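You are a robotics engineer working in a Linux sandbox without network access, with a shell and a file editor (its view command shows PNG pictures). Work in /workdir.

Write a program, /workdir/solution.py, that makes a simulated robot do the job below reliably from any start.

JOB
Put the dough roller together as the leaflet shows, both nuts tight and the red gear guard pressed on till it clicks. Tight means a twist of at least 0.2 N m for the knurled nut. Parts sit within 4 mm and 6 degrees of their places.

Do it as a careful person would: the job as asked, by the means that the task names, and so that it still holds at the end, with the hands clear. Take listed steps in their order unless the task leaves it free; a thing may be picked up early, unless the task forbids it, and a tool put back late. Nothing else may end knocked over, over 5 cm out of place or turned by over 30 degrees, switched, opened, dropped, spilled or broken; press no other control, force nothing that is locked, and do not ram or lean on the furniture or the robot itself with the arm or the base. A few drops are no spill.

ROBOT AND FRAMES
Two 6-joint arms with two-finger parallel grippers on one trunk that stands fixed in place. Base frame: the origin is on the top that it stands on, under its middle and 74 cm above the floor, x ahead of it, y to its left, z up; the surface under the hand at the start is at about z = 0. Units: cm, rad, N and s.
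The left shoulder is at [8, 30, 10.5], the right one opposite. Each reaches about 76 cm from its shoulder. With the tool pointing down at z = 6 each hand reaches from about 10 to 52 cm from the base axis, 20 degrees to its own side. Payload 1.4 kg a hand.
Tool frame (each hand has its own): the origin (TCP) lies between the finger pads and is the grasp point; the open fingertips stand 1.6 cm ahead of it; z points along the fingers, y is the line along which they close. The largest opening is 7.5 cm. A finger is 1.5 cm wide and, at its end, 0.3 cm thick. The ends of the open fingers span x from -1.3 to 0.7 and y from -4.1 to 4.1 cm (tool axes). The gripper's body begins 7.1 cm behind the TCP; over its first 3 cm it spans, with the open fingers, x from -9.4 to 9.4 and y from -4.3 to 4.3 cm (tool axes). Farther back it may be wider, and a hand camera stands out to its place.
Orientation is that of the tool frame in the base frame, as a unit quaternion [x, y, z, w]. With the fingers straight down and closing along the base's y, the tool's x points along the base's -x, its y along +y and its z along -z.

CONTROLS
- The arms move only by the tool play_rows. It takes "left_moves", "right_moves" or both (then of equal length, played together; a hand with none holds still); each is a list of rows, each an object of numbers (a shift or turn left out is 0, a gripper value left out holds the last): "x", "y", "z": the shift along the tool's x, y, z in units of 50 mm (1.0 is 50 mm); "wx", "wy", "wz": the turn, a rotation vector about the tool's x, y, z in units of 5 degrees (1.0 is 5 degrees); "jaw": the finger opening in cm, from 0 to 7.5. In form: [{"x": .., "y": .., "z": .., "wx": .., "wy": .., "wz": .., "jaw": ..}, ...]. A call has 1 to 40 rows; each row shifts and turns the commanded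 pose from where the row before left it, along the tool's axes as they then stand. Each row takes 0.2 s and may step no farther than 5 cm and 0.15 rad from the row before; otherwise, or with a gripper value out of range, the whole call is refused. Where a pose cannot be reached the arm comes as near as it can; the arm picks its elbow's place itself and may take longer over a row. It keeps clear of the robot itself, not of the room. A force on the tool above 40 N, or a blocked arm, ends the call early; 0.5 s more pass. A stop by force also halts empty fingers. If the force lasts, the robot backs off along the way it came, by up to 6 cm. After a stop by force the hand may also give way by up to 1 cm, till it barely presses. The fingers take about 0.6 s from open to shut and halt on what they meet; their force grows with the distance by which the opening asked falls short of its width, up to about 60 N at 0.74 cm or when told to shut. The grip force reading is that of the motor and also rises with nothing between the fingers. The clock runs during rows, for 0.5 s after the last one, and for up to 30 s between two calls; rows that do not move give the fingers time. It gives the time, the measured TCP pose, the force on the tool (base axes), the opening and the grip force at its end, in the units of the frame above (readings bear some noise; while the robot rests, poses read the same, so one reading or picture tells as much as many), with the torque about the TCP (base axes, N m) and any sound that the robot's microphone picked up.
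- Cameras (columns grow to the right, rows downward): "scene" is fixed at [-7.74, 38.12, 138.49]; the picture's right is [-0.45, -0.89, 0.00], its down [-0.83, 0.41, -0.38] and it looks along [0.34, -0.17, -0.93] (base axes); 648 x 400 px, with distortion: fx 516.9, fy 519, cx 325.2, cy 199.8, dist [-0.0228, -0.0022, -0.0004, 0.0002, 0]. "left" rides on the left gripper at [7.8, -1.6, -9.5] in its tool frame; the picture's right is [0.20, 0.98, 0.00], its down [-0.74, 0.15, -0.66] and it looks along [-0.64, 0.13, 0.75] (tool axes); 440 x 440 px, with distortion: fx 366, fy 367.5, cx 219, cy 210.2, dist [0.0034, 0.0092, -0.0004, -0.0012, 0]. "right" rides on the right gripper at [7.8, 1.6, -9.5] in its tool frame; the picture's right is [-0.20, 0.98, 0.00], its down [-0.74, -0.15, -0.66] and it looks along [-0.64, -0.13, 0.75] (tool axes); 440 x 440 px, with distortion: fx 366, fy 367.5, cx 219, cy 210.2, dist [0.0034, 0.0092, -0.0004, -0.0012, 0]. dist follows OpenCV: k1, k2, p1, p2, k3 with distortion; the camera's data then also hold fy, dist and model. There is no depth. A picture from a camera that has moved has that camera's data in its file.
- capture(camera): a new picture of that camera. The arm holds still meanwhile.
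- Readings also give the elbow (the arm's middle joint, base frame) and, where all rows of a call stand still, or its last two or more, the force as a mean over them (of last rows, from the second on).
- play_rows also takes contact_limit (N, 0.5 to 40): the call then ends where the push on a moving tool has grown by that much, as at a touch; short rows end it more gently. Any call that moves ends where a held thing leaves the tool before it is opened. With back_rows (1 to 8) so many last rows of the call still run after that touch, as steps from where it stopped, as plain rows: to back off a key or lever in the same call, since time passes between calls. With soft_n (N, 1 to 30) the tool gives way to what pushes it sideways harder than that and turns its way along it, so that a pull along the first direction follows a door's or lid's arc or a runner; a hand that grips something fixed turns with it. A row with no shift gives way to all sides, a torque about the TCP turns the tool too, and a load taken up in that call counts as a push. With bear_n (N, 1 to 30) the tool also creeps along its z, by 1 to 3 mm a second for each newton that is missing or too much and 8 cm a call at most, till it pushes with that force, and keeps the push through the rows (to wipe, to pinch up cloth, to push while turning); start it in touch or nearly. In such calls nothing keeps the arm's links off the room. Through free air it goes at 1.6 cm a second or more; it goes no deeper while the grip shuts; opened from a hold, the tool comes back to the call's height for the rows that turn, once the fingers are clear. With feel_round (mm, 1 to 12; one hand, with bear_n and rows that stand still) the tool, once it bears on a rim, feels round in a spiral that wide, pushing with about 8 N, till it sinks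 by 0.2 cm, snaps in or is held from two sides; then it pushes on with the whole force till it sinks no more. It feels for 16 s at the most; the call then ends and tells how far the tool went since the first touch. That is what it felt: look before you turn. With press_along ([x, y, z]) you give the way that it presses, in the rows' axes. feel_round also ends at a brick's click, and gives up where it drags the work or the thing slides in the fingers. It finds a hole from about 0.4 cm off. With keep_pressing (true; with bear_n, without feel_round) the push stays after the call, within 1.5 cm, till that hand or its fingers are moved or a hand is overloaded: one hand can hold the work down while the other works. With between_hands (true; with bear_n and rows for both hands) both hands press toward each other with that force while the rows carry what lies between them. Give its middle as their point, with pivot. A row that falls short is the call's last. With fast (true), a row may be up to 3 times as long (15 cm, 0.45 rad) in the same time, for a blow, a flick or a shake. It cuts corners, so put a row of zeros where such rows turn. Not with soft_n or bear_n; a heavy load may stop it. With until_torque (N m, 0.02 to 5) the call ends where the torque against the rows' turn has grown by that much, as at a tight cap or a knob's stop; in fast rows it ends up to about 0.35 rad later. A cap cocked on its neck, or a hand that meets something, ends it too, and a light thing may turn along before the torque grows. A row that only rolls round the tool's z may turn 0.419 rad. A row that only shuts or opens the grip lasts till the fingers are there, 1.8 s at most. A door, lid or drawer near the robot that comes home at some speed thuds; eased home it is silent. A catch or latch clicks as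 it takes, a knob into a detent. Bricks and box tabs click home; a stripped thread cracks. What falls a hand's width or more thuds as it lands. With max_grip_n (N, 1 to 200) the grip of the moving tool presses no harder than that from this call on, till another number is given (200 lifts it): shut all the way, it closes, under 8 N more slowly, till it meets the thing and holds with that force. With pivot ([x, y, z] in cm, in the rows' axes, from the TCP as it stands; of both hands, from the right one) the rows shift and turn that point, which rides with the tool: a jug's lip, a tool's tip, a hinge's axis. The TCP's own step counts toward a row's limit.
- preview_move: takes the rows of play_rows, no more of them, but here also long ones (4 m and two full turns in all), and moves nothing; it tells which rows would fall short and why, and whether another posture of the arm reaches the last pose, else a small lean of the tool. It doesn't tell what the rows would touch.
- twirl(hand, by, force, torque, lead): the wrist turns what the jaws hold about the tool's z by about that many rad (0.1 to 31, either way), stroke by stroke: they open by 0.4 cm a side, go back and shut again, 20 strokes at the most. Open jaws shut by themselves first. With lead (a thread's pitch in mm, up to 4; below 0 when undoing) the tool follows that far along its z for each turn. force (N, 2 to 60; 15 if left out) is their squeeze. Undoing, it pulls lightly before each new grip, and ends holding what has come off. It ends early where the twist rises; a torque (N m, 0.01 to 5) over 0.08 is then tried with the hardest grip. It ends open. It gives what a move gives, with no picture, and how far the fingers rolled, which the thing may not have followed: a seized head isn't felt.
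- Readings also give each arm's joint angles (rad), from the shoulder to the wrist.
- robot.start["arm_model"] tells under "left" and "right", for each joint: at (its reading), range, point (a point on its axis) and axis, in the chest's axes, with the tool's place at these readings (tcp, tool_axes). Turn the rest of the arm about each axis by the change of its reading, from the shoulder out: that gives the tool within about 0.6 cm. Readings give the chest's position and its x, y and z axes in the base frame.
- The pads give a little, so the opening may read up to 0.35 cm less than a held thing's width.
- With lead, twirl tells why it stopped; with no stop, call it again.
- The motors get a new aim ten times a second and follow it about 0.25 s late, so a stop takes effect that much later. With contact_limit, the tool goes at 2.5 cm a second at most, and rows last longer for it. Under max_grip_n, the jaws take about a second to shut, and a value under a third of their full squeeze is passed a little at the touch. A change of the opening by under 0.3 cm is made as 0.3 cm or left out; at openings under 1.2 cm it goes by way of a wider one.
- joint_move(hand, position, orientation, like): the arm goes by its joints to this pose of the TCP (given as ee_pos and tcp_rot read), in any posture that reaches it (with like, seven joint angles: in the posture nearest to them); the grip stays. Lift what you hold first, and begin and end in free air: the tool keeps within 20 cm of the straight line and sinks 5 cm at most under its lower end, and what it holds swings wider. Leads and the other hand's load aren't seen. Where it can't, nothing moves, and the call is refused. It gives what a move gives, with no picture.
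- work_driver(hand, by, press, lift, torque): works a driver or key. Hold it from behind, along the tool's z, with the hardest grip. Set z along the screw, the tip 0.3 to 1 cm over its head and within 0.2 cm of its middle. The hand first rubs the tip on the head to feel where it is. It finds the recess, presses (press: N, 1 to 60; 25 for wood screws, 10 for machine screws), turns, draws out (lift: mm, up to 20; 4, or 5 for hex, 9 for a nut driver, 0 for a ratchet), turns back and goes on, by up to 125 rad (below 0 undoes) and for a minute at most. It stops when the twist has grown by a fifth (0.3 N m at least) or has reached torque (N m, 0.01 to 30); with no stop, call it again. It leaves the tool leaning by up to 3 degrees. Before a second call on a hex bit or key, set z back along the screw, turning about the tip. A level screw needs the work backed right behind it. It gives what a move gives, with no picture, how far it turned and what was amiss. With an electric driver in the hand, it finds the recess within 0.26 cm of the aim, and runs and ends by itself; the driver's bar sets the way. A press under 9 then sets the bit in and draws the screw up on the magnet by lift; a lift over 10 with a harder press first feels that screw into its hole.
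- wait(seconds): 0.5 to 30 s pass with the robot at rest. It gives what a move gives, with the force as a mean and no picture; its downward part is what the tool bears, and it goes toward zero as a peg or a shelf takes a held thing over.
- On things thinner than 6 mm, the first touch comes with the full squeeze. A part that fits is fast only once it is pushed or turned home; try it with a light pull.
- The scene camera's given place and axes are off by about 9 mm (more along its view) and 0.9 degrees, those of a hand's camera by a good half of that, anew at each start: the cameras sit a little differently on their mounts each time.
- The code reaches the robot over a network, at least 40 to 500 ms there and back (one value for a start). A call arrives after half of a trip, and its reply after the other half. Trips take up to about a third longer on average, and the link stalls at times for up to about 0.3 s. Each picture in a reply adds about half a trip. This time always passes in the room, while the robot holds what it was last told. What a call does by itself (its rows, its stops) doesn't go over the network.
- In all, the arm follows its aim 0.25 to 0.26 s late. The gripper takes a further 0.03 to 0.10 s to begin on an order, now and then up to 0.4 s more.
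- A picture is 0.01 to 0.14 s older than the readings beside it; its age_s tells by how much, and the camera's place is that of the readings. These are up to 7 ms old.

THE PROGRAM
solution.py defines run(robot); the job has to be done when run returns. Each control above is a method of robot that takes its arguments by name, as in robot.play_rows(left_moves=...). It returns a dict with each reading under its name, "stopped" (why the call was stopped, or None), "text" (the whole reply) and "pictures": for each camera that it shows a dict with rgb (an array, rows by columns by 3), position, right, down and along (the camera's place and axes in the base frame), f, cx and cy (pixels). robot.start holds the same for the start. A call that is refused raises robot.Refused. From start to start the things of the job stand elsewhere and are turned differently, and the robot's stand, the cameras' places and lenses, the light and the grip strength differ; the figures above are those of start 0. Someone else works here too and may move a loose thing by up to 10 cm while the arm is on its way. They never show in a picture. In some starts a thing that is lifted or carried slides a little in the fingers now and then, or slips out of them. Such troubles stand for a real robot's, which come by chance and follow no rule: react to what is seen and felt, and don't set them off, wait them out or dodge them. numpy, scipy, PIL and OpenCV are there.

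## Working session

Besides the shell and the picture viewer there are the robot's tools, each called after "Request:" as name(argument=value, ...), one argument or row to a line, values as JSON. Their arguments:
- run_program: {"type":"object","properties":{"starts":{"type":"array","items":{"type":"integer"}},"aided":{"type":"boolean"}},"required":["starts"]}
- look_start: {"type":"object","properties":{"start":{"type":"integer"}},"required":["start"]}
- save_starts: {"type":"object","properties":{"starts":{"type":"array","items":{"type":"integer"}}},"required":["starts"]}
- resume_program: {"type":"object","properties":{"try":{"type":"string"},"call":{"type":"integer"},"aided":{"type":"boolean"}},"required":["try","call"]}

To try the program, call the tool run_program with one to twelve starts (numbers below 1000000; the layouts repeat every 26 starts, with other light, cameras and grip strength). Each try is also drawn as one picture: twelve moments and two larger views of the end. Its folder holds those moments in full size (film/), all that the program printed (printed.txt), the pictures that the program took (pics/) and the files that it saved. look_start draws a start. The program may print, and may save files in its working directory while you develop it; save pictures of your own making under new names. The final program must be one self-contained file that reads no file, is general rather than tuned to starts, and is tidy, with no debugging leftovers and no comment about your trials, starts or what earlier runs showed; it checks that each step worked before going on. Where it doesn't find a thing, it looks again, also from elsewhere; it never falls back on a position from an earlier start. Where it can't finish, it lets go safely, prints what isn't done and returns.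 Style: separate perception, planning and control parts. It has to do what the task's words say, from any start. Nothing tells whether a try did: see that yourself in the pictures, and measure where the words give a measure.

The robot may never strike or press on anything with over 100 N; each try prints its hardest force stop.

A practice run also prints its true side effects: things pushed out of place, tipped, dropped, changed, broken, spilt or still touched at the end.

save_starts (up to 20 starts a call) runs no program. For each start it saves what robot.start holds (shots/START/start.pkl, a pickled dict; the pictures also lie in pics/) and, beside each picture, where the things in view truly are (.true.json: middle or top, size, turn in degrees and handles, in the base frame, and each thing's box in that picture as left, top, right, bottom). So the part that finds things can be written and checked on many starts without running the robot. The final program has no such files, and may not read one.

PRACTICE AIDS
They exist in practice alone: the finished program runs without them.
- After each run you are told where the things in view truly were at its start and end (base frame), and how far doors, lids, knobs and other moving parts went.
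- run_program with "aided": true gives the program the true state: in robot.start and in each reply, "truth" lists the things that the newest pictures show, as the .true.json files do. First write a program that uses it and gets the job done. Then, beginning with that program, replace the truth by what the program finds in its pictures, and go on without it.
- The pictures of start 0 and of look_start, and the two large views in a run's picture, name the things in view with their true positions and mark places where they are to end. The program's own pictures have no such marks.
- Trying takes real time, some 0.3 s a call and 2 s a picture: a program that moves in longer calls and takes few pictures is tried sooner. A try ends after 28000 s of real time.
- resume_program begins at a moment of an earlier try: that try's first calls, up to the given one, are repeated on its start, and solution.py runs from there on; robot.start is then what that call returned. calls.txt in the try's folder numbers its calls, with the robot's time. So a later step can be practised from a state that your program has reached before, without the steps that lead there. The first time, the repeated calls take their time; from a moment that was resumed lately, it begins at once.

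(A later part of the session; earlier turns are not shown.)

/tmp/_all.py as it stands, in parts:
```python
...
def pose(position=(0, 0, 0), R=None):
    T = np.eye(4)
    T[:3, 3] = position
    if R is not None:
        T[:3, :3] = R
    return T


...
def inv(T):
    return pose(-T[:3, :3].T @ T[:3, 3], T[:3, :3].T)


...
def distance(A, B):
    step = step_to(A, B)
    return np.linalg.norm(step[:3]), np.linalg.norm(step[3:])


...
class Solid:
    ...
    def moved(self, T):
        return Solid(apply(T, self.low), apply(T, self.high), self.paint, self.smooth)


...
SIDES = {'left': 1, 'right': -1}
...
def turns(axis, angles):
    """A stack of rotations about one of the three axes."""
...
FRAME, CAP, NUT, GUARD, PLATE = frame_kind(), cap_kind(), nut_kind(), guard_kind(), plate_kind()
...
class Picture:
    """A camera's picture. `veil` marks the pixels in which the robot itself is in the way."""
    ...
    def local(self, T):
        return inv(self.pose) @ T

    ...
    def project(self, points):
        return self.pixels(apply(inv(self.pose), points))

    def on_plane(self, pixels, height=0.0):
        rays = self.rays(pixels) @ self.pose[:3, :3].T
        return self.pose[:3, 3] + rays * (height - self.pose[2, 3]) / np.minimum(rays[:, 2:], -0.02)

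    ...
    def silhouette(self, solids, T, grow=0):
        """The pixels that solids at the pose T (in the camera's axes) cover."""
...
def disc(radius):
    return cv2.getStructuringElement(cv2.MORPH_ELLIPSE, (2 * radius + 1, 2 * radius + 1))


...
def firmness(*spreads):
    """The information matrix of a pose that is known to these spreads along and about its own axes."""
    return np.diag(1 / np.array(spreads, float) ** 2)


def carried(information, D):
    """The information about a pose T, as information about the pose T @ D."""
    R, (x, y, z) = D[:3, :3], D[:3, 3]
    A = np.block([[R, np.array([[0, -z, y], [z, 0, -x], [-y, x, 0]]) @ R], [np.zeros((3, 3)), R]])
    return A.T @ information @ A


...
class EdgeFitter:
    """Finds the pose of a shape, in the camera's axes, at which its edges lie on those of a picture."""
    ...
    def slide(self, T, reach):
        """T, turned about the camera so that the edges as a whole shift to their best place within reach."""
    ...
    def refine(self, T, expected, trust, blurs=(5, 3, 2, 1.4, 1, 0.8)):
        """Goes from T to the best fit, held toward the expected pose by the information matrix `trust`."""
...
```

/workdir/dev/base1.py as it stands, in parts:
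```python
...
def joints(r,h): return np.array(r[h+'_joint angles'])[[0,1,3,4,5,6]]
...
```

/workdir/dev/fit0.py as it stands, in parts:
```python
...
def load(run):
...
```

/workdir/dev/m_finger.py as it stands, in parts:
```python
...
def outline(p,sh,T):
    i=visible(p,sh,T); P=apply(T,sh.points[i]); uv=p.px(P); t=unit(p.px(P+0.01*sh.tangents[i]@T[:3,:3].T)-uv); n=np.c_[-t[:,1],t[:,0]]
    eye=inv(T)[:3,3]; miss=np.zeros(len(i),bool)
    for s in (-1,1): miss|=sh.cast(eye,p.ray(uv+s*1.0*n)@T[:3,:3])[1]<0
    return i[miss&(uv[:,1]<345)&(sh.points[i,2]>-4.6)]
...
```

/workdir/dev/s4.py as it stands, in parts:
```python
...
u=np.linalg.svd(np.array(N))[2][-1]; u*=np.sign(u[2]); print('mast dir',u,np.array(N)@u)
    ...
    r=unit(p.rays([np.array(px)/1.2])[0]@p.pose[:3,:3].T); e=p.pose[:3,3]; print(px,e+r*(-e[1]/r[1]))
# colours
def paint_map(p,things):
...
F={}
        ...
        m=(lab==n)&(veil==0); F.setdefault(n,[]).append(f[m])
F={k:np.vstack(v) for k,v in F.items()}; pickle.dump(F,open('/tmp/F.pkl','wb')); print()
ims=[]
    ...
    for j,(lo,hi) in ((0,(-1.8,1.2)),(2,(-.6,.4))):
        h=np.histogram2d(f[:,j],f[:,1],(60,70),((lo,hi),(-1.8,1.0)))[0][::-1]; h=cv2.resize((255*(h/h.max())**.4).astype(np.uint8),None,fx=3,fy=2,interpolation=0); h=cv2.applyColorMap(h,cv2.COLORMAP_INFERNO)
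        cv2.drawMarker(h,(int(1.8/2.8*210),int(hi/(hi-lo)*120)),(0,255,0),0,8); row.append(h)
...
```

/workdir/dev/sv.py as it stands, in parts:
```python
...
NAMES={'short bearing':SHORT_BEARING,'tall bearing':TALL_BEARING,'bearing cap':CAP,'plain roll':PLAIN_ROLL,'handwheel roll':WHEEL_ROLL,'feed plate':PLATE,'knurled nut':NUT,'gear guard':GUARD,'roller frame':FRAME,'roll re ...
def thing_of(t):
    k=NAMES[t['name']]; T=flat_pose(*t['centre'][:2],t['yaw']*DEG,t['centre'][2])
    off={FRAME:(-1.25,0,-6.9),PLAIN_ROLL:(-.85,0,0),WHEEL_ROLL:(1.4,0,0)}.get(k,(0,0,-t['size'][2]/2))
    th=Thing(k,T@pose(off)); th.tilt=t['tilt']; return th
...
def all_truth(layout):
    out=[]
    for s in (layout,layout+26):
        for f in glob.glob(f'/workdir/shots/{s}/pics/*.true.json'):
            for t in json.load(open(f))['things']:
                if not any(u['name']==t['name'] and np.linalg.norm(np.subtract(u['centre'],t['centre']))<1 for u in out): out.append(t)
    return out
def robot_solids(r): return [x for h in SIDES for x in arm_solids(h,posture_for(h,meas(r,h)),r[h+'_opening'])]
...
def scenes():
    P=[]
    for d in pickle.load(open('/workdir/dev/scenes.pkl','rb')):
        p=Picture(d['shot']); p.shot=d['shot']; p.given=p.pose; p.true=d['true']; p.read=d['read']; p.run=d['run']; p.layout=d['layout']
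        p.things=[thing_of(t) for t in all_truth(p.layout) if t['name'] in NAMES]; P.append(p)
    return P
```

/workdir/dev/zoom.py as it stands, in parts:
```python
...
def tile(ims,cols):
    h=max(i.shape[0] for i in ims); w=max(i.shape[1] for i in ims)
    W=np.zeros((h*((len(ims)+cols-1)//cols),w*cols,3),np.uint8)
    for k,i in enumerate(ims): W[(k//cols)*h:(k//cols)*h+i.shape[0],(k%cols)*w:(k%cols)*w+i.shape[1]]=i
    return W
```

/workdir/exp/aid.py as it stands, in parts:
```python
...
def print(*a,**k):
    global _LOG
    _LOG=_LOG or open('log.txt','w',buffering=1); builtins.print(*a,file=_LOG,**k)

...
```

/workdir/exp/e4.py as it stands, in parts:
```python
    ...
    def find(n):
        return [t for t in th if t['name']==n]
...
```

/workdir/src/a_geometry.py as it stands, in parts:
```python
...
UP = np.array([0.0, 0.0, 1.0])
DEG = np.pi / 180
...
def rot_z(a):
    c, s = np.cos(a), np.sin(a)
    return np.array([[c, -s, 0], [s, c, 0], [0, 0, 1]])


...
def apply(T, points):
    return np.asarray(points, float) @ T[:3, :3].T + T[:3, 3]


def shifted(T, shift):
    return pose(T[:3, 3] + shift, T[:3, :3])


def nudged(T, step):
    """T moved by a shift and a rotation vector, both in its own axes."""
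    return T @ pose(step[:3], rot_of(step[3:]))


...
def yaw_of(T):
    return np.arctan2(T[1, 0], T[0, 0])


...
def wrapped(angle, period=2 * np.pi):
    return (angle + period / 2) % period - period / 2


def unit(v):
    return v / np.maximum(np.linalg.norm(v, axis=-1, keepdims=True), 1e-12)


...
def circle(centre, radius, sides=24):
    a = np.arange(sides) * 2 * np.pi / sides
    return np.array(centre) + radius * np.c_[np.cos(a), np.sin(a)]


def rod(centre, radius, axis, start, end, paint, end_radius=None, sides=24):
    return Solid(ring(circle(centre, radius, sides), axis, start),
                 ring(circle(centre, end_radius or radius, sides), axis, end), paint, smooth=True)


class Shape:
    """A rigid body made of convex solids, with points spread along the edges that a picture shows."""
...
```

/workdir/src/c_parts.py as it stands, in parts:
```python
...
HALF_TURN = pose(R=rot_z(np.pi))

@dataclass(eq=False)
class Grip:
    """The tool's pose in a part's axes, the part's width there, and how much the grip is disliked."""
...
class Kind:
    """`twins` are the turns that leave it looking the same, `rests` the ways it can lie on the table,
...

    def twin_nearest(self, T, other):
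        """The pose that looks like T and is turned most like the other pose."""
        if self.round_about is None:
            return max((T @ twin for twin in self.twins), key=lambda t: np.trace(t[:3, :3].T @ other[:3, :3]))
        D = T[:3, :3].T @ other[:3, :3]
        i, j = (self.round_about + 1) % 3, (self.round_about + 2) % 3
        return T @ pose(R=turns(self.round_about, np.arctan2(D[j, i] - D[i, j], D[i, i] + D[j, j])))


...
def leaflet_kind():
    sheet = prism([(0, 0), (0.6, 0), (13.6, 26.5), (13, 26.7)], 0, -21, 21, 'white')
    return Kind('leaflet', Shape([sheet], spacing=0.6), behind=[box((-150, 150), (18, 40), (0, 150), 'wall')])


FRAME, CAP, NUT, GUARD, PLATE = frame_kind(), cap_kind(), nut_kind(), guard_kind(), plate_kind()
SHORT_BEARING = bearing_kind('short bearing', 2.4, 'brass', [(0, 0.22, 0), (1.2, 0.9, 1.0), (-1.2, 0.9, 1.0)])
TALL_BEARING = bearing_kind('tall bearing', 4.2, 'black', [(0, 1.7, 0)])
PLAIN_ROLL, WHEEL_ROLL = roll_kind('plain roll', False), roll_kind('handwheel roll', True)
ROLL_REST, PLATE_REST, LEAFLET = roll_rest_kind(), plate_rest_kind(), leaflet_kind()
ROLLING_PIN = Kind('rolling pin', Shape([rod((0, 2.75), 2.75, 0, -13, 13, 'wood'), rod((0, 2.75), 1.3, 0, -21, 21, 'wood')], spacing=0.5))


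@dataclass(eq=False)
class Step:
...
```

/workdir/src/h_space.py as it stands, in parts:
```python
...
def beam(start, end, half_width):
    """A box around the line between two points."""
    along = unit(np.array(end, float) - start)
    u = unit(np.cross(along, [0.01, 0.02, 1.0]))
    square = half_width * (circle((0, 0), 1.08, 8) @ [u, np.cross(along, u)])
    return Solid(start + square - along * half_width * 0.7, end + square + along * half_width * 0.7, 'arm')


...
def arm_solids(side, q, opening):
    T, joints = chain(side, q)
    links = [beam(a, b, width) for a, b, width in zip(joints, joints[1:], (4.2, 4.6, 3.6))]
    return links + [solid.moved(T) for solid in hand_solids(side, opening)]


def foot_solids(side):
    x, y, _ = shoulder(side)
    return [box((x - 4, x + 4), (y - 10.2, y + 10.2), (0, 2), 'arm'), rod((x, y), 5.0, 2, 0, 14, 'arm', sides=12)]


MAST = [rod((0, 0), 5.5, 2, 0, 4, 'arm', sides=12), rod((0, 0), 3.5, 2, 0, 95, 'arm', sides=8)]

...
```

View /tmp/m.png

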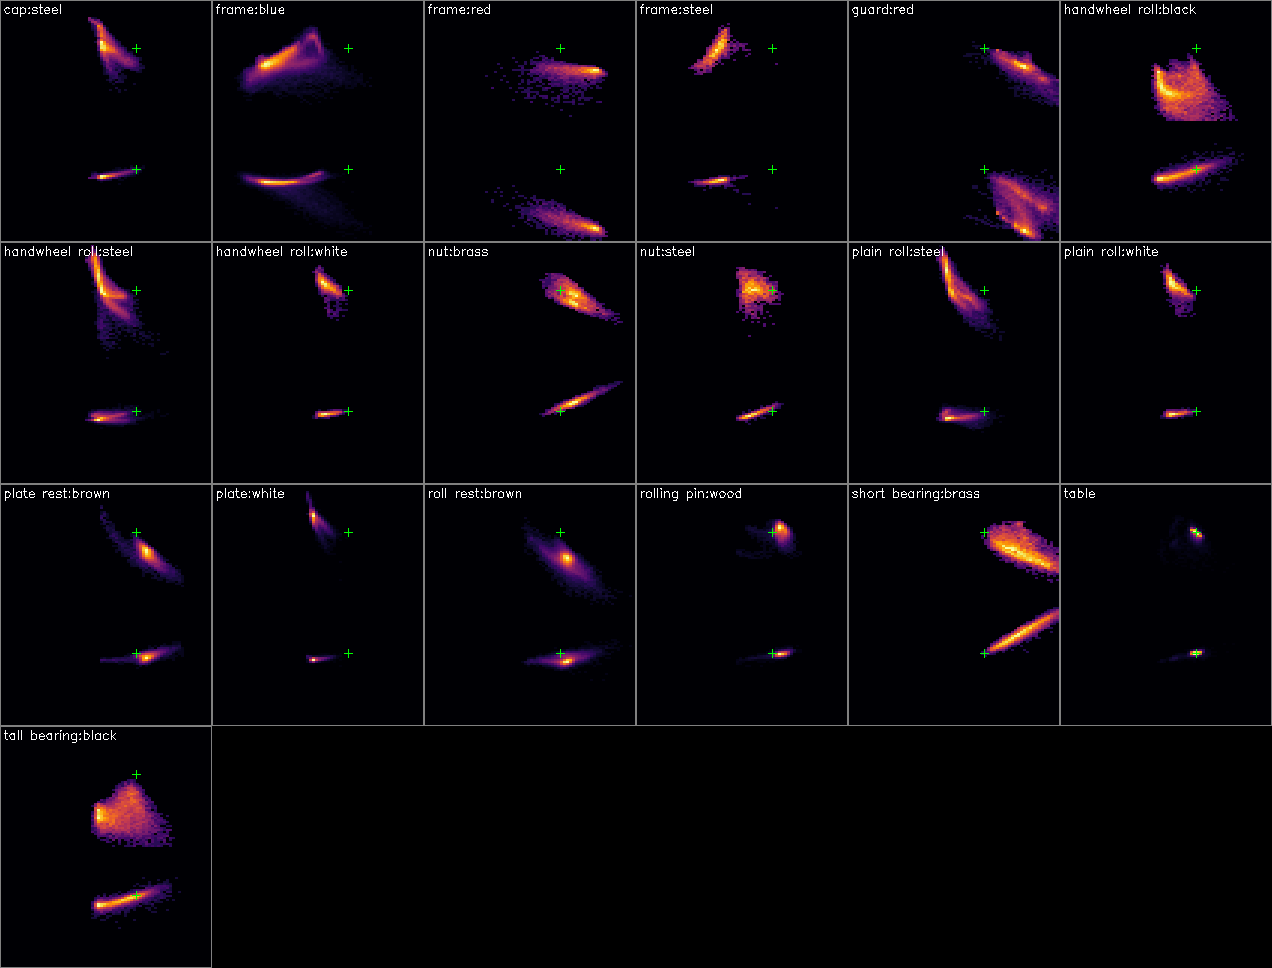

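```bash
cd /workdir && cat dev/c5.py; ls -la /tmp/partviews.pkl /tmp/*.pkl; cat exp/e7.py | cut -c1-200
```

```text
from c1 import *
import importlib
D=pickle.load(open('/tmp/cal.pkl','rb')); V={}
for run in RUNS:
    P,M=prep(run); C=Calibration(); O=[o for o in D if o['run']==run]; C.frame_is_near(O[0]['F']); E=[]; t0=time.time()
    for o in O:
        q=posture_for(o['h'],o['tool']); E.append(distance(C.true_tool(o['h'],q)@o['mount']@o['fit']['pose']@C.PIVOT,C.frame@C.PIVOT))
        C.add(o['h'],q,o['mount']@o['fit']['pose'],o['fit']['information'])
    G=O[0]['F']@inv(C.frame); print(run,np.array(E)[:,0].round(2),step_to(C.frame,O[0]['F']).round(2)[[0,1,5]],round(time.time()-t0,1))
    for p in P:
        if p.hand=='scene': continue
        p.pose=G@C.true_tool(p.hand,posture_for(p.hand,meas(p.read,p.hand)))@p.mount
        for t in p.truth:
            c=apply(inv(p.pose),t['centre']); uv=p.pixels(c)
            if c[2]<(24 if 'roll' not in t['name'] else 32) and p.shows(uv,40): V.setdefault(t['name'],[]).append((dict(rgb=p.rgb,f=p.focal[0],fy=p.focal[1],cx=p.centre[0],cy=p.centre[1],dist=p.lens,position=p.pose[:3,3],right=p.pose[:3,0],down=p.pose[:3,1],along=p.pose[:3,2]),p.veil,t,run,p.k))
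print({k:len(v) for k,v in V.items()}); pickle.dump(V,open('/tmp/partviews.pkl','wb'))
-rw-r--r-- 1 agent agent   6082530 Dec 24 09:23 /tmp/F.pkl
-rw-r--r-- 1 agent agent    134047 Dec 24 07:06 /tmp/cal.pkl
-rw-r--r-- 1 agent agent     14801 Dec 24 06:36 /tmp/fing.pkl
-rw-r--r-- 1 agent agent      4166 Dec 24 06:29 /tmp/frame.pkl
-rw-r--r-- 1 agent agent 143403396 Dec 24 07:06 /tmp/partviews.pkl
-rw-r--r-- 1 agent agent 143403396 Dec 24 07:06 /tmp/partviews.pkl
def run(robot):
    b=B(robot); th=robot.start['truth']; rng=np.random.default_rng(1)
    def polar(h,a,r,z,p): return T_of([6+r*np.cos(np.radians(a)),-30*SG[h]+r*np.sin(np.radians(a)),z],down(a,p))
    def ok(r): 
        if r is not None and any('reach' in k or 'short' in k for k in r): raise StopIteration
    try:
        for h in ('left','right'):
            T=b.cmd[h]; a=np.degrees(np.arctan2(T[1,3]+30*SG[h],T[0,3]-6)); b.goj(h,polar(h,a,32,24,28),quiet=True)
        for a in (35,-25,70):
            for h in ('left','right'): b.goj(h,polar(h,-a*SG[h],22,24,25),quiet=True)
            seen=b.cap('scene')['truth']
            for t in seen:
                if not any(u['name']==t['name'] and u['centre']==t['centre'] for u in th): th=th+[t]
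        F=[t for t in th if t['name']=='roller frame'][0]
        for h in ('left','right'):
          try:
            Ts=[]
            def sees(T,c,rows,dmax):
                P=np.linalg.inv(T@b.mount[h])@np.r_[c,1]; u,v=P[:2]/P[2]*366+[219,210]
                return 8<P[2]<dmax and 150<u<290 and rows[0]<v<rows[1]
            for i in range(60000):
                a=rng.uniform(-110,110); T=polar(h,a,rng.uniform(14,50),rng.uniform(9,30),0); T[:3,:3]=down(a+rng.uniform(-30,30),rng.uniform(-5,40))@Rz(rng.uniform(-1.9,1.9))
                if sees(T,F['centre'],(60,200),30 if i<30000 else 50) and T[0,3]>14 and margin(ik(h,T))>0.08 and clear(T,th) and abs(T[1,3]-30*SG[h])>22 and np.hypot(*fk(h,ik(h,T),True)[1][3][:2])>22:
                if len(Ts)==9: break
            for t in th:
                if t['name'] in('roller frame','rolling pin','leaflet','roll rest','plate rest','handwheel roll') or t['centre'][1]*SG[h]>0: continue
                for i in range(300):
                    a=np.degrees(np.arctan2(t['centre'][1]+30*SG[h],t['centre'][0]-6)); R=down(a,rng.uniform(0,10+i/8))@Rz(rng.uniform(-1.5,1.5))
                    T=T_of(np.r_[t['centre'][:2],t['foot_top_z'][1]]-R@[-2,0,rng.uniform(5,8)],R)
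                    if margin(ik(h,T))>0.08 and clear(T,th,1.5) and np.hypot(*fk(h,ik(h,T),True)[1][3][:2])>22 and np.hypot(T[0,3]-6,T[1,3]+30*SG[h])>20: Ts.append(T); break
            while Ts:
                q=ik(h,b.cmd[h]); T=Ts.pop(int(np.argmin([np.abs(ik(h,T)-q).max() for T in Ts])))
                r=safe_go(b,h,T,th)
                if r is None: continue
                if r['stopped'] or gap(meas(r,h),T)[0]>1.5: print('lost',r['stopped'],r['text'][-200:]); b.cmd[h]=meas(r,h); continue
                b.cap(h)
            safe_go(b,h,polar(h,-70*SG[h],22,24,25),th)
          except StopIteration: pass
    finally: dump()
```

```bash
cd /workdir && cp /tmp/partviews.pkl dev/partviews.pkl && cat > dev/s5.py <<'E'
from sv import *
exec(open('s4.py').read().split('# colours')[1].split('F={}')[0])
V=pickle.load(open('partviews.pkl','rb')); F={}; refs=[]; keep=[]
for name,views in V.items():
    if name not in NAMES: continue
    for d,veil,t,run,k in views[:: max(1,len(views)//14)]:
        p=Picture(d); p.veil=veil; th=thing_of(t)
        if th.kind is PLATE and th.tilt: continue
        f=EdgeFitter(p,th.kind.shape); T=p.local(th.pose); fit=f.refine(f.slide(T,25),T,carried(firmness(1.5,1.5,.4,.02,.02,.2),pose(R=th.pose[:3,:3])),(6,4,3,2,1.4,1,.8))
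        if fit.support<.35: continue
        th.pose=p.pose@fit.pose; lab=paint_map(p,[th])[1::3,1::3][:146,:146]
        others=[thing_of(u) for u in all_truth(int(run.split('start')[-1])%26) if u['name'] in NAMES]
        near=p.silhouette([s.moved(o.pose) for o in others if distance(o.pose,th.pose)[0]>2 for s in o.kind.shape.solids],inv(p.pose),12)[1::3,1::3][:146,:146]
        small=cv2.resize(p.rgb[:438,:438],(146,146),interpolation=cv2.INTER_AREA); v=cv2.dilate(veil,disc(4))[1::3,1::3][:146,:146]|near
        l=np.log(small.astype(np.float32)+4); tint=np.stack([l.mean(-1),l[...,0]-l[...,2],l[...,1]-(l[...,0]+l[...,2])/2],-1)
        things=cv2.dilate((lab!='').astype(np.uint8),disc(1)); warm=(tint[...,1]>.4)&(v==0)&(things==0)
        if warm.mean()<.2: continue
        ref=np.median(tint[warm],0); refs.append(ref); wood=((abs(tint[...,1]-ref[1])<.25)&(v==0)&(things==0)).astype(np.float32)
        B=lambda a:cv2.GaussianBlur(a,(0,0),20)
        f=tint-(B(tint*wood[...,None])+1e-3*ref)/(B(wood)[...,None]+1e-3)
        F.setdefault('table',[]).append(f[warm][::10]); F.setdefault('beside',[]).append(f[(cv2.dilate(things,disc(4))>0)&(things==0)&(v==0)])
        for n in set(lab.ravel())-{'','skip'}: F.setdefault(n,[]).append(f[(lab==n)&(v==0)])
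print(np.percentile(refs,[0,10,50,90,100],axis=0))
exec('F={k:np.vs'+open('s4.py').read().split('F={k:np.vs')[1].replace('/tmp/F.pkl','/tmp/F2.pkl').replace('(-1.8,1.0)','(-1.8,1.8)').replace('1.8/2.8','.5'))
E
cd dev && python s5.py
```

```text
[[4.59  0.517 0.067]
 [4.71  0.557 0.075]
 [4.878 0.627 0.086]
 [5.035 0.706 0.1  ]
 [5.241 0.732 0.105]]

beside                    54322 [-0.12 -0.   -0.  ] [0.16 0.07 0.02]
cap:steel                  8051 [-0.04 -0.35 -0.05] [0.36 0.18 0.02]
frame:blue                47642 [-0.52 -1.03 -0.11] [0.29 0.22 0.03]
frame:red                   771 [-0.69  0.48 -0.51] [0.18 0.22 0.06]
frame:steel                1057 [-0.08 -0.49 -0.08] [0.37 0.15 0.03]
guard:red                  5574 [-0.7   0.72 -0.4 ] [0.17 0.17 0.11]
handwheel roll:black       2311 [-1.   -0.22 -0.05] [0.52 0.2  0.04]
handwheel roll:steel       4121 [ 0.03 -0.44 -0.07] [0.26 0.09 0.01]
handwheel roll:white        803 [-0.07 -0.31 -0.04] [0.26 0.07 0.01]
nut:brass                  2532 [-0.41  0.61  0.2 ] [0.24 0.28 0.08]
nut:steel                  1002 [-0.14 -0.39 -0.06] [0.45 0.11 0.02]
plain roll:steel            529 [-0.08 -0.34 -0.06] [0.26 0.15 0.02]
plain roll:white           1561 [-0.22 -0.27 -0.04] [0.29 0.08 0.01]
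plate rest:brown           2094 [-0.56  0.19 -0.06] [0.27 0.08 0.02]
plate:white               23486 [ 0.32 -0.45 -0.06] [0.19 0.04 0.01]
roll rest:brown            9421 [-0.86  0.17 -0.06] [0.32 0.11 0.02]
short bearing:brass        4553 [-0.75  0.89  0.27] [0.27 0.32 0.11]
table                     93243 [-0.  0. -0.] [0.1  0.04 0.02]
tall bearing:black         6792 [-1.25 -0.32 -0.08] [0.34 0.16 0.03]
```

View /tmp/m.png

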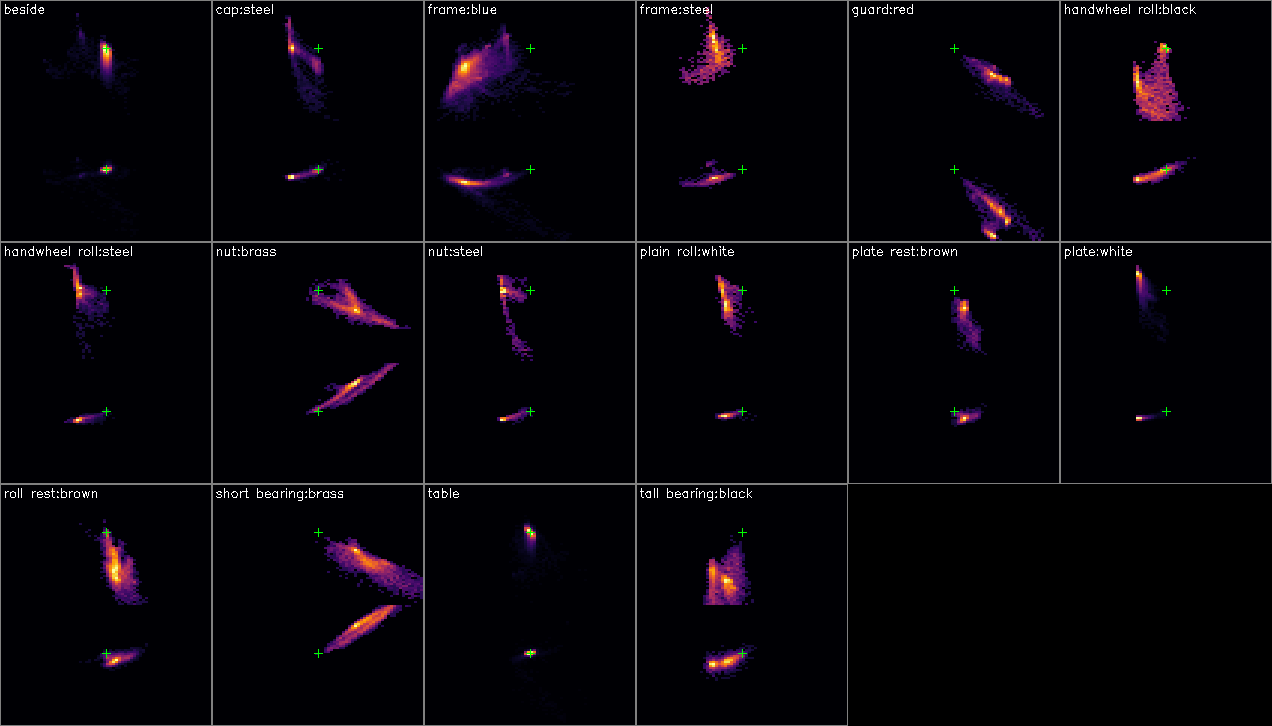

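```bash
cd /workdir/dev && cat > s6.py <<'E'
import pickle,numpy as np
A,B=pickle.load(open('/tmp/F.pkl','rb')),pickle.load(open('/tmp/F2.pkl','rb')); r=np.random.default_rng(0)
G={'blue':['frame:blue'],'red':['guard:red','guard:red','frame:red'],'steel':['cap:steel','plain roll:steel','nut:steel','plain roll:white'],'white':['plate:white'],'black':['tall bearing:black','handwheel roll:black'],'brass':['nut:brass','short bearing:brass'],'brown':['plate rest:brown','roll rest:brown'],'wood':['rolling pin:wood'],'table':['table'],'shade':['beside']}
for k,v in G.items():
    f=np.vstack([D[n][r.integers(len(D[n]),size=5000)] for D in (A,B) for n in v if n in D]); w=np.ones(len(f))
    for _ in range(10):
        m=np.average(f,0,w); d=f-m; sw=np.sqrt(np.average(d[:,1]**2,weights=w)); sl=[np.average(d[:,j]*d[:,1],weights=w)/sw**2 for j in (0,2)]
        e=np.c_[d[:,0]-sl[0]*d[:,1],d[:,1],d[:,2]-sl[1]*d[:,1]]; s=np.sqrt(np.average(e**2,0,w)); w=11/(8+((e/s)**2).sum(1))
    print(k,'mean',m.round(2),'slopes',np.round(sl,2),'sd',s.round(3))
E
python s6.py
```

```text
blue mean [-0.4  -1.   -0.11] slopes [ 0.86 -0.  ] sd [0.171 0.175 0.016]
red mean [-0.59  0.56 -0.42] slopes [-0.52 -0.03] sd [0.149 0.21  0.115]
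steel mean [ 0.01 -0.34 -0.05] slopes [-1.19  0.13] sd [0.232 0.121 0.013]
white mean [ 0.37 -0.46 -0.06] slopes [-2.62  0.05] sd [0.096 0.03  0.007]
black mean [-1.06 -0.25 -0.06] slopes [0.   0.15] sd [0.349 0.189 0.02 ]
brass mean [-0.42  0.53  0.17] slopes [-0.74  0.3 ] sd [0.155 0.329 0.025]
brown mean [-0.63  0.15 -0.05] slopes [-1.14  0.1 ] sd [0.223 0.086 0.022]
wood mean [ 0.08  0.12 -0.01] slopes [-0.51  0.1 ] sd [0.098 0.045 0.008]
table mean [ 0.01 -0.    0.  ] slopes [-1.35  0.07] sd [0.042 0.037 0.006]
shade mean [-0.11  0.   -0.  ] slopes [-1.05  0.08] sd [0.12  0.041 0.008]
```

```bash
cd /workdir && cat > src/d_tints.py <<'E'


# ======================================================================================
# Perception: finding things by their paint and outline
# ======================================================================================

# A pixel's tint is its brightness, warmth and yellowness, as logarithms and less those of the table around it.
# For each paint: its mean tint, the spreads, and how brightness and yellowness rise with warmth.
PAINTS = {
    'table': ((0.0, 0.0, 0.0), (0.06, 0.045, 0.009), (-1.3, 0.07)),
    'shade': ((-0.2, 0.02, 0.0), (0.2, 0.05, 0.011), (-1.0, 0.08)),
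    'wood': ((0.08, 0.12, -0.01), (0.11, 0.045, 0.01), (-0.5, 0.1)),
    'brown': ((-0.63, 0.15, -0.05), (0.22, 0.09, 0.023), (-1.1, 0.1)),
    'brass': ((-0.42, 0.53, 0.17), (0.19, 0.33, 0.027), (-0.74, 0.3)),
    'red': ((-0.59, 0.56, -0.42), (0.18, 0.24, 0.12), (-0.5, 0.0)),
    'blue': ((-0.4, -1.0, -0.11), (0.2, 0.2, 0.022), (0.86, 0.0)),
    'black': ((-1.1, -0.27, -0.06), (0.32, 0.19, 0.022), (0.0, 0.15)),
    'steel': ((0.03, -0.36, -0.05), (0.26, 0.12, 0.016), (-1.2, 0.13)),
    'white': ((0.33, -0.44, -0.055), (0.16, 0.07, 0.012), (-1.6, 0.1))}


def tints_of(picture):
    """The picture's tints. The table is the most common warm colour, and the light on it changes slowly."""
    r, g, b = np.moveaxis(np.log(cv2.GaussianBlur(picture.rgb.astype(np.float32), (0, 0), 0.6) + 4), -1, 0)
    tint = np.stack([(r + g + b) / 3, r - b, g - (r + b) / 2], -1)
    warm = (np.abs(tint[..., 1] - 0.65) < 0.27) & (np.abs(tint[..., 2] - 0.08) < 0.07) & (picture.veil == 0)
    tint -= np.median(tint[warm], 0) if warm.sum() > 200 else np.float32([4.85, 0.62, 0.08])
    for spread, tolerance in ((40, 0.14), (14, 0.07)):
        weight = warm * np.exp(-0.5 * ((tint / np.float32([0.3, tolerance, 0.025])) ** 2).sum(-1))
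        sums = cv2.GaussianBlur(np.dstack([tint * weight[..., None], weight]), (0, 0), spread)
        tint -= sums[..., :3] / (sums[..., 3:] + 0.01)
    return tint


def paint_scores(tint):
    """For each paint, the log odds of each pixel against its showing whatever else. `around` is for the bare table."""
    density = {}
    for paint, (mean, spread, (brighter, yellower)) in PAINTS.items():
        off = tint - np.float32(mean)
        off -= off[..., 1:2] * np.float32([brighter, 0, yellower])
        density[paint] = (1 + ((off / np.float32(spread)) ** 2).sum(-1) / 8) ** -5.5 / float(np.prod(spread))
    bare = 0.75 * density['table'] + 0.25 * density['shade']
    anything = bare + 0.01 * sum(density.values()) + 0.05
    return {paint: np.log(np.clip(value / anything, 0.1, 50)) for paint, value in {**density, 'around': bare}.items()}


def table_outline(picture, tint, known):
    """The corners of the table that the robot stands on, as far as a picture from above shows it."""
    bare = cv2.morphologyEx(((paint_scores(tint)['around'] > -0.7) & known).astype(np.uint8), cv2.MORPH_OPEN, disc(4))
    patch = cv2.connectedComponents(bare)[1]
    rows, columns = np.nonzero(bare)
    places = picture.on_plane(np.c_[columns, rows])[:, :2]
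    own = np.isin(patch[rows, columns], patch[rows, columns][np.linalg.norm(places - [25, 0], axis=1) < 50])
    return cv2.convexHull(places[own].astype(np.float32))[:, 0]


def depth_within(outline, places):
    """How far places on the table's plane lie inside a convex outline."""
    sides = ConvexHull(outline).equations
    return -(places[..., :2] @ sides[:, :2].T + sides[:, 2]).max(-1)


@dataclass(eq=False)
class Find:
    """`score` sums the log odds over the thing's pixels, `quality` is their mean, and `seen` the share of them in view."""
    kind: Kind
    pose: np.ndarray
    score: float = 0.0
    quality: float = 0.0
    seen: float = 0.0


class Finder:
    """Finds things in a picture's tints, leaving out the pixels that other things have claimed."""

    GOOD, BAND = 0.55, 4

    def __init__(self, picture, tint, known, outline):
        self.picture, self.scores = picture, paint_scores(tint)
        self.scores['known'] = np.ones_like(self.scores['around'])
        grid = np.stack(np.meshgrid(*(np.arange(0, n, 2) for n in picture.size)), -1)
        on_table = depth_within(outline, picture.on_plane(grid.reshape(-1, 2))).reshape(grid.shape[:2]) > 0
        self.leave_out(~(known & on_table.repeat(2, 0).repeat(2, 1)))
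        self.leave_out(np.pad(np.zeros(picture.size[::-1] - 2, bool), 1, constant_values=True))

    def leave_out(self, mask):
        for scores in self.scores.values():
            scores[mask] = 0

    def claim(self, thing):
        grow = 5 if thing.kind is LEAFLET else 2
        self.leave_out(self.picture.silhouette(thing.kind.shape.solids, self.picture.local(thing.pose), grow) > 0)

    def scale_at(self, point):
        return self.picture.focal[0] / max(8.0, np.linalg.norm(point - self.picture.pose[:3, 3]))

    def stamp(self, kind, T):
        """A corner pixel, and from there on what share of each pixel the thing's paints and a band around it cover."""
        solids = kind.shape.solids
        corners = apply(T, kind.shape.corners)
        pixels = self.picture.project(corners).clip(-0.3 * self.picture.size, 1.3 * self.picture.size)
        corner = np.floor(pixels.min(0)).astype(int) - self.BAND
        size = np.ceil(pixels.max(0)).astype(int) + self.BAND + 1 - corner
        cuts = np.cumsum([len(solid.corners) for solid in solids])[:-1]
        outlines = np.split(np.round(((pixels - corner) * 3 + 1) * 4).astype(np.int32), cuts)
        paints, canvas = list(dict.fromkeys(solid.paint for solid in solids)), np.zeros(3 * size[::-1], np.uint8)
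        for k in np.argsort([heights.max() for heights in np.split(corners[:, 2], cuts)]):
            cv2.fillConvexPoly(canvas, cv2.convexHull(outlines[k]), 1 + paints.index(solids[k].paint), shift=2)
        masks = {paint: cv2.resize(np.float32(canvas == k + 1), size, interpolation=cv2.INTER_AREA) for k, paint in enumerate(paints)}
        whole = sum(masks.values())
        masks['around'] = cv2.dilate(whole, disc(self.BAND - 1)) - cv2.dilate(whole, disc(1))
        return corner, masks, whole

    def match(self, kind, T, reach):
        """The best place within `reach` cm for a thing turned as in T."""
        middle = apply(T, kind.shape.middle)
        reach = int(np.ceil(reach * self.scale_at(middle)))
        corner, masks, whole = self.stamp(kind, T)
        size = np.array(whole.shape[::-1])
        centre = corner + (size - 1) / 2
        scores = sum(cv2.matchTemplate(cv2.getRectSubPix(self.scores[paint], size + 2 * reach, centre), mask, cv2.TM_CCORR)
                     for paint, mask in masks.items())
        shift = np.array(cv2.minMaxLoc(scores)[3]) - reach
        moved = self.picture.on_plane([self.picture.project(middle) + shift], middle[2])[0]
        seen, area = (cv2.getRectSubPix(self.scores['known'], size, centre + shift) * whole).sum(), whole.sum() + 1e-6
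        return Find(kind, shifted(T, moved - middle), scores.max(), scores.max() / max(seen, 0.5 * area), seen / area)

    def finds_at(self, kind, pixel, reach, rests):
        """For each way of lying, the turn and place near a pixel that fit best; the best first."""
        finds = []
        for rest in rests:
            middle = apply(rest, kind.shape.middle)
            place = self.picture.on_plane([pixel], middle[2])[0]
            start, step = shifted(rest, place - middle), min(20 * DEG, 1.8 / kind.shape.radius)
            best = max((self.match(kind, turned(start, place, yaw), reach) for yaw in np.arange(0, kind.period(rest), step)),
                       key=lambda find: find.score)
            for turn in (step / 2, step / 4):
                best = max((self.match(kind, turned(best.pose, apply(best.pose, kind.shape.middle), yaw), 0.8) for yaw in (0, -turn, turn)),
                           key=lambda find: find.score)
            best.score *= 1.0 if rest is kind.rests[0] else 0.85
            finds.append(best)
        return sorted(finds, key=lambda find: -find.score)

    def spots(self, kind, count):
        """The pixels around which the most of a kind's main paint lies."""
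        shape, spots = kind.shape, []
        scale = self.scale_at(self.picture.on_plane([self.picture.size / 2])[0])
        paint = np.maximum(self.scores[shape.solids[0].paint], 0)
        amount = cv2.GaussianBlur(paint, (0, 0), 0.3 * scale * (shape.high - shape.low)[:2].min())
        while len(spots) < count and amount.max() > 0.3:
            spots.append(cv2.minMaxLoc(amount)[3])
            cv2.circle(amount, spots[-1], int(scale * min(shape.radius, 0.6 * shape.radius + 1.2)), 0, -1)
        return spots

    def search(self, wanted, tumbled=(), refuted=()):
        """Finds as many of the wanted kinds as it can, big things first. Those in `tumbled` may lie any way up."""
        wanted, found = list(wanted), []
        for group in BY_SIZE:
            finds = [self.finds_at(kind, spot, 0.6 * kind.shape.radius, kind.rests if kind in tumbled else kind.rests[:1])[0]
                     for kind in group if kind in wanted for spot in self.spots(kind, 2 * kind.count + (kind.shape.radius < 15))]
            while finds := [find for find in finds if find.kind in wanted and find.quality > self.GOOD
                            and not any(thing.kind is find.kind and distance(thing.pose, find.pose)[0] < 1.5 for thing in refuted)]:
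                best = max(finds, key=lambda find: find.score)
                found.append(best)
                wanted.remove(best.kind)
                self.claim(best)
                finds = [self.match(find.kind, find.pose, 0.5) for find in finds if find is not best]
        return found
E
python - <<'E'
import re
p='/workdir/src/a_geometry.py'; s=open(p).read()
s=s.replace('''def nudged(T, step):''','''def turned(T, about, yaw):
    """T turned about the upright line through a point."""
    return pose(about, rot_z(yaw)) @ shifted(T, -about)


def nudged(T, step):''')
open(p,'w').write(s)
p='/workdir/src/c_parts.py'; s=open(p).read()
s=s.replace('''    def twin_nearest(self''','''    def period(self, rest):
        """The least turn on the table after which it looks the same, when it lies in this way."""
        if self.round_about is not None and abs(rest[2, self.round_about]) > 0.99:
            return 1e-3
        return np.pi if self.round_about is None and len(self.twins) > 1 and abs(rest[2, 2]) > 0.99 else 2 * np.pi

    def twin_nearest(self''')
s=s.replace('''@dataclass(eq=False)
class Step:''','''BY_SIZE = [[LEAFLET], [FRAME], [WHEEL_ROLL, PLAIN_ROLL, PLATE, GUARD], [ROLL_REST, PLATE_REST, ROLLING_PIN],
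           [CAP, TALL_BEARING, SHORT_BEARING, NUT]]
EVERYTHING = [kind for group in BY_SIZE for kind in group for _ in range(kind.count)]


@dataclass(eq=False)
class Step:''').replace('''spacing=0.5))


BY_SIZE''','''spacing=0.5))
BY_SIZE''')
s=s.replace('''ROLLING_PIN = Kind('rolling pin', Shape([rod((0, 2.75), 2.75, 0, -13, 13, 'wood'), rod((0, 2.75), 1.3, 0, -21, 21, 'wood')], spacing=0.5))''',
'''ROLLING_PIN = Kind('rolling pin', Shape([rod((0, 2.75), 2.75, 0, -13, 13, 'wood'), rod((0, 2.75), 1.3, 0, -21, 21, 'wood')], spacing=0.5),
                   twins=[np.eye(4), HALF_TURN])''')
s=s.replace("0, -21, 21, 'white')\n    return Kind('leaflet'","0, -21, 21, 'steel')\n    return Kind('leaflet'")
open(p,'w').write(s)
p='/workdir/src/h_space.py'; s=open(p).read()
s=s.replace('''    links = [beam(a, b, width) for a, b, width in zip(joints, joints[1:], (4.2, 4.6, 3.6))]
''','''    outward = np.cross(turns(2, -SIDES[side] * q[0])[:, 1], unit(joints[2] - joints[3]))
    links = [beam(a, b, width) for a, b, width in zip(joints, [*joints[1:], joints[3] + 5.5 * outward], (4.4, 4.8, 3.6, 3.4))]
''')
s=s.replace("rod((0, 0), 3.5, 2, 0, 95, 'arm', sides=8)]","beam(4 * UP, np.array([-16, 0, 56]), 2.8),\n        beam(np.array([-16, 0, 56]), np.array([-9, 0, 72]), 3.0)]")
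open(p,'w').write(s)
E
cat > dev/s7.py <<'E'
from sv import *
P=scenes(); sel=[int(a) for a in sys.argv[1:]]; ims=[]; Q=[]
def veil(p): return p.silhouette(robot_solids(p.read)+MAST+foot_solids('left')+foot_solids('right'),inv(p.pose),3)
jobs=[[p] for p in P[:40]]+[P[40+3*k:43+3*k] for k in range(8)]
for n,ps in enumerate(jobs):
    if sel and n not in sel: continue
    t0=time.time(); tint=known=None
    for p in ps:
        p.pose=p.true; p.veil=veil(p); t=tints_of(p)
        if tint is None: tint,known=t,p.veil==0
        else: tint[p.veil==0]=t[p.veil==0]; known|=p.veil==0
    out=table_outline(p,tint,known); F=Finder(p,tint,known,out); vis={t:F.match(t.kind,t.pose,0).seen for t in p.things}; found=F.search(EVERYTHING); msg=[]; left=list(p.things)
    for f in found:
        if f.kind is LEAFLET: msg.append(f'leaf q{f.quality:.1f}'); continue
        c=[t for t in p.things if t.kind is f.kind]
        if not c: continue
        t=min(c,key=lambda t:distance(t.pose,f.pose)[0]); d=np.linalg.norm((t.pose-f.pose)[:2,3]); a=abs(wrapped(yaw_of(t.pose)-yaw_of(f.pose),f.kind.period(np.eye(4))))/DEG
        if d<3 and t in left: left.remove(t); Q.append((f.kind.name,f.quality,d,a,f.seen))
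        if d>1.2 or a>12: msg.append(f'{f.kind.name} d{d:.1f} a{a:.0f} q{f.quality:.1f} s{f.seen:.1f}')
    print(n,f'{time.time()-t0:.1f}s',msg,'MISS',[f'{t.kind.name} {vis[t]:.1f}' for t in left if vis[t]>.35])
    if sel:
        im=cv2.resize(p.rgb[...,::-1],None,fx=1.3,fy=1.3); v=cv2.resize(np.uint8(~known),im.shape[1::-1]); im[v>0]=im[v>0]*.6+[80,0,0]
        cv2.polylines(im,[np.int32(p.project(np.c_[out,np.zeros(len(out))])*1.3)],True,(0,255,255))
        for f in found:
            for s in f.kind.shape.solids: cv2.polylines(im,[cv2.convexHull(np.int32(p.project(apply(f.pose,s.corners))*1.3*16+2))],True,(0,255,0),1,cv2.LINE_AA,4)
        ims.append(im)
if sel: cv2.imwrite('/tmp/m.png',tile(ims,2))
else:
    for k in sorted({q[0] for q in Q}): a=np.array([q[1:] for q in Q if q[0]==k]); print(k,len(a),'q',np.percentile(a[:,0],[0,10,50]).round(1),'d',np.percentile(a[:,1],[50,90]).round(1),'a',np.percentile(a[:,2],[50,90]).round(0))
E
cd dev && python s7.py 1 19 20 23 41 45
```

```text
1 7.1s ['leaf q2.5', 'rolling pin d3.3 a0 q1.6 s0.4', 'short bearing d22.7 a60 q1.3 s1.0'] MISS ['nut 1.0', 'nut 1.0', 'rolling pin 0.4']
19 5.5s ['leaf q1.3'] MISS ['nut 1.0', 'nut 1.0']
20 5.6s ['leaf q2.8', 'plain roll d12.2 a78 q2.2 s0.8', 'plate d1.3 a6 q3.5 s1.0', 'cap d61.2 a7 q3.5 s0.9', 'cap d60.6 a58 q2.6 s0.8', 'tall bearing d0.2 a77 q1.6 s0.2'] MISS ['cap 1.0', 'cap 1.0']
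23 5.4s ['leaf q2.6', 'tall bearing d92.7 a44 q2.6 s0.6'] MISS []
41 5.5s ['leaf q2.6'] MISS ['nut 1.0', 'nut 1.0']
45 5.7s ['leaf q2.6', 'tall bearing d16.5 a19 q3.1 s1.0'] MISS ['nut 1.0', 'nut 1.0']
```

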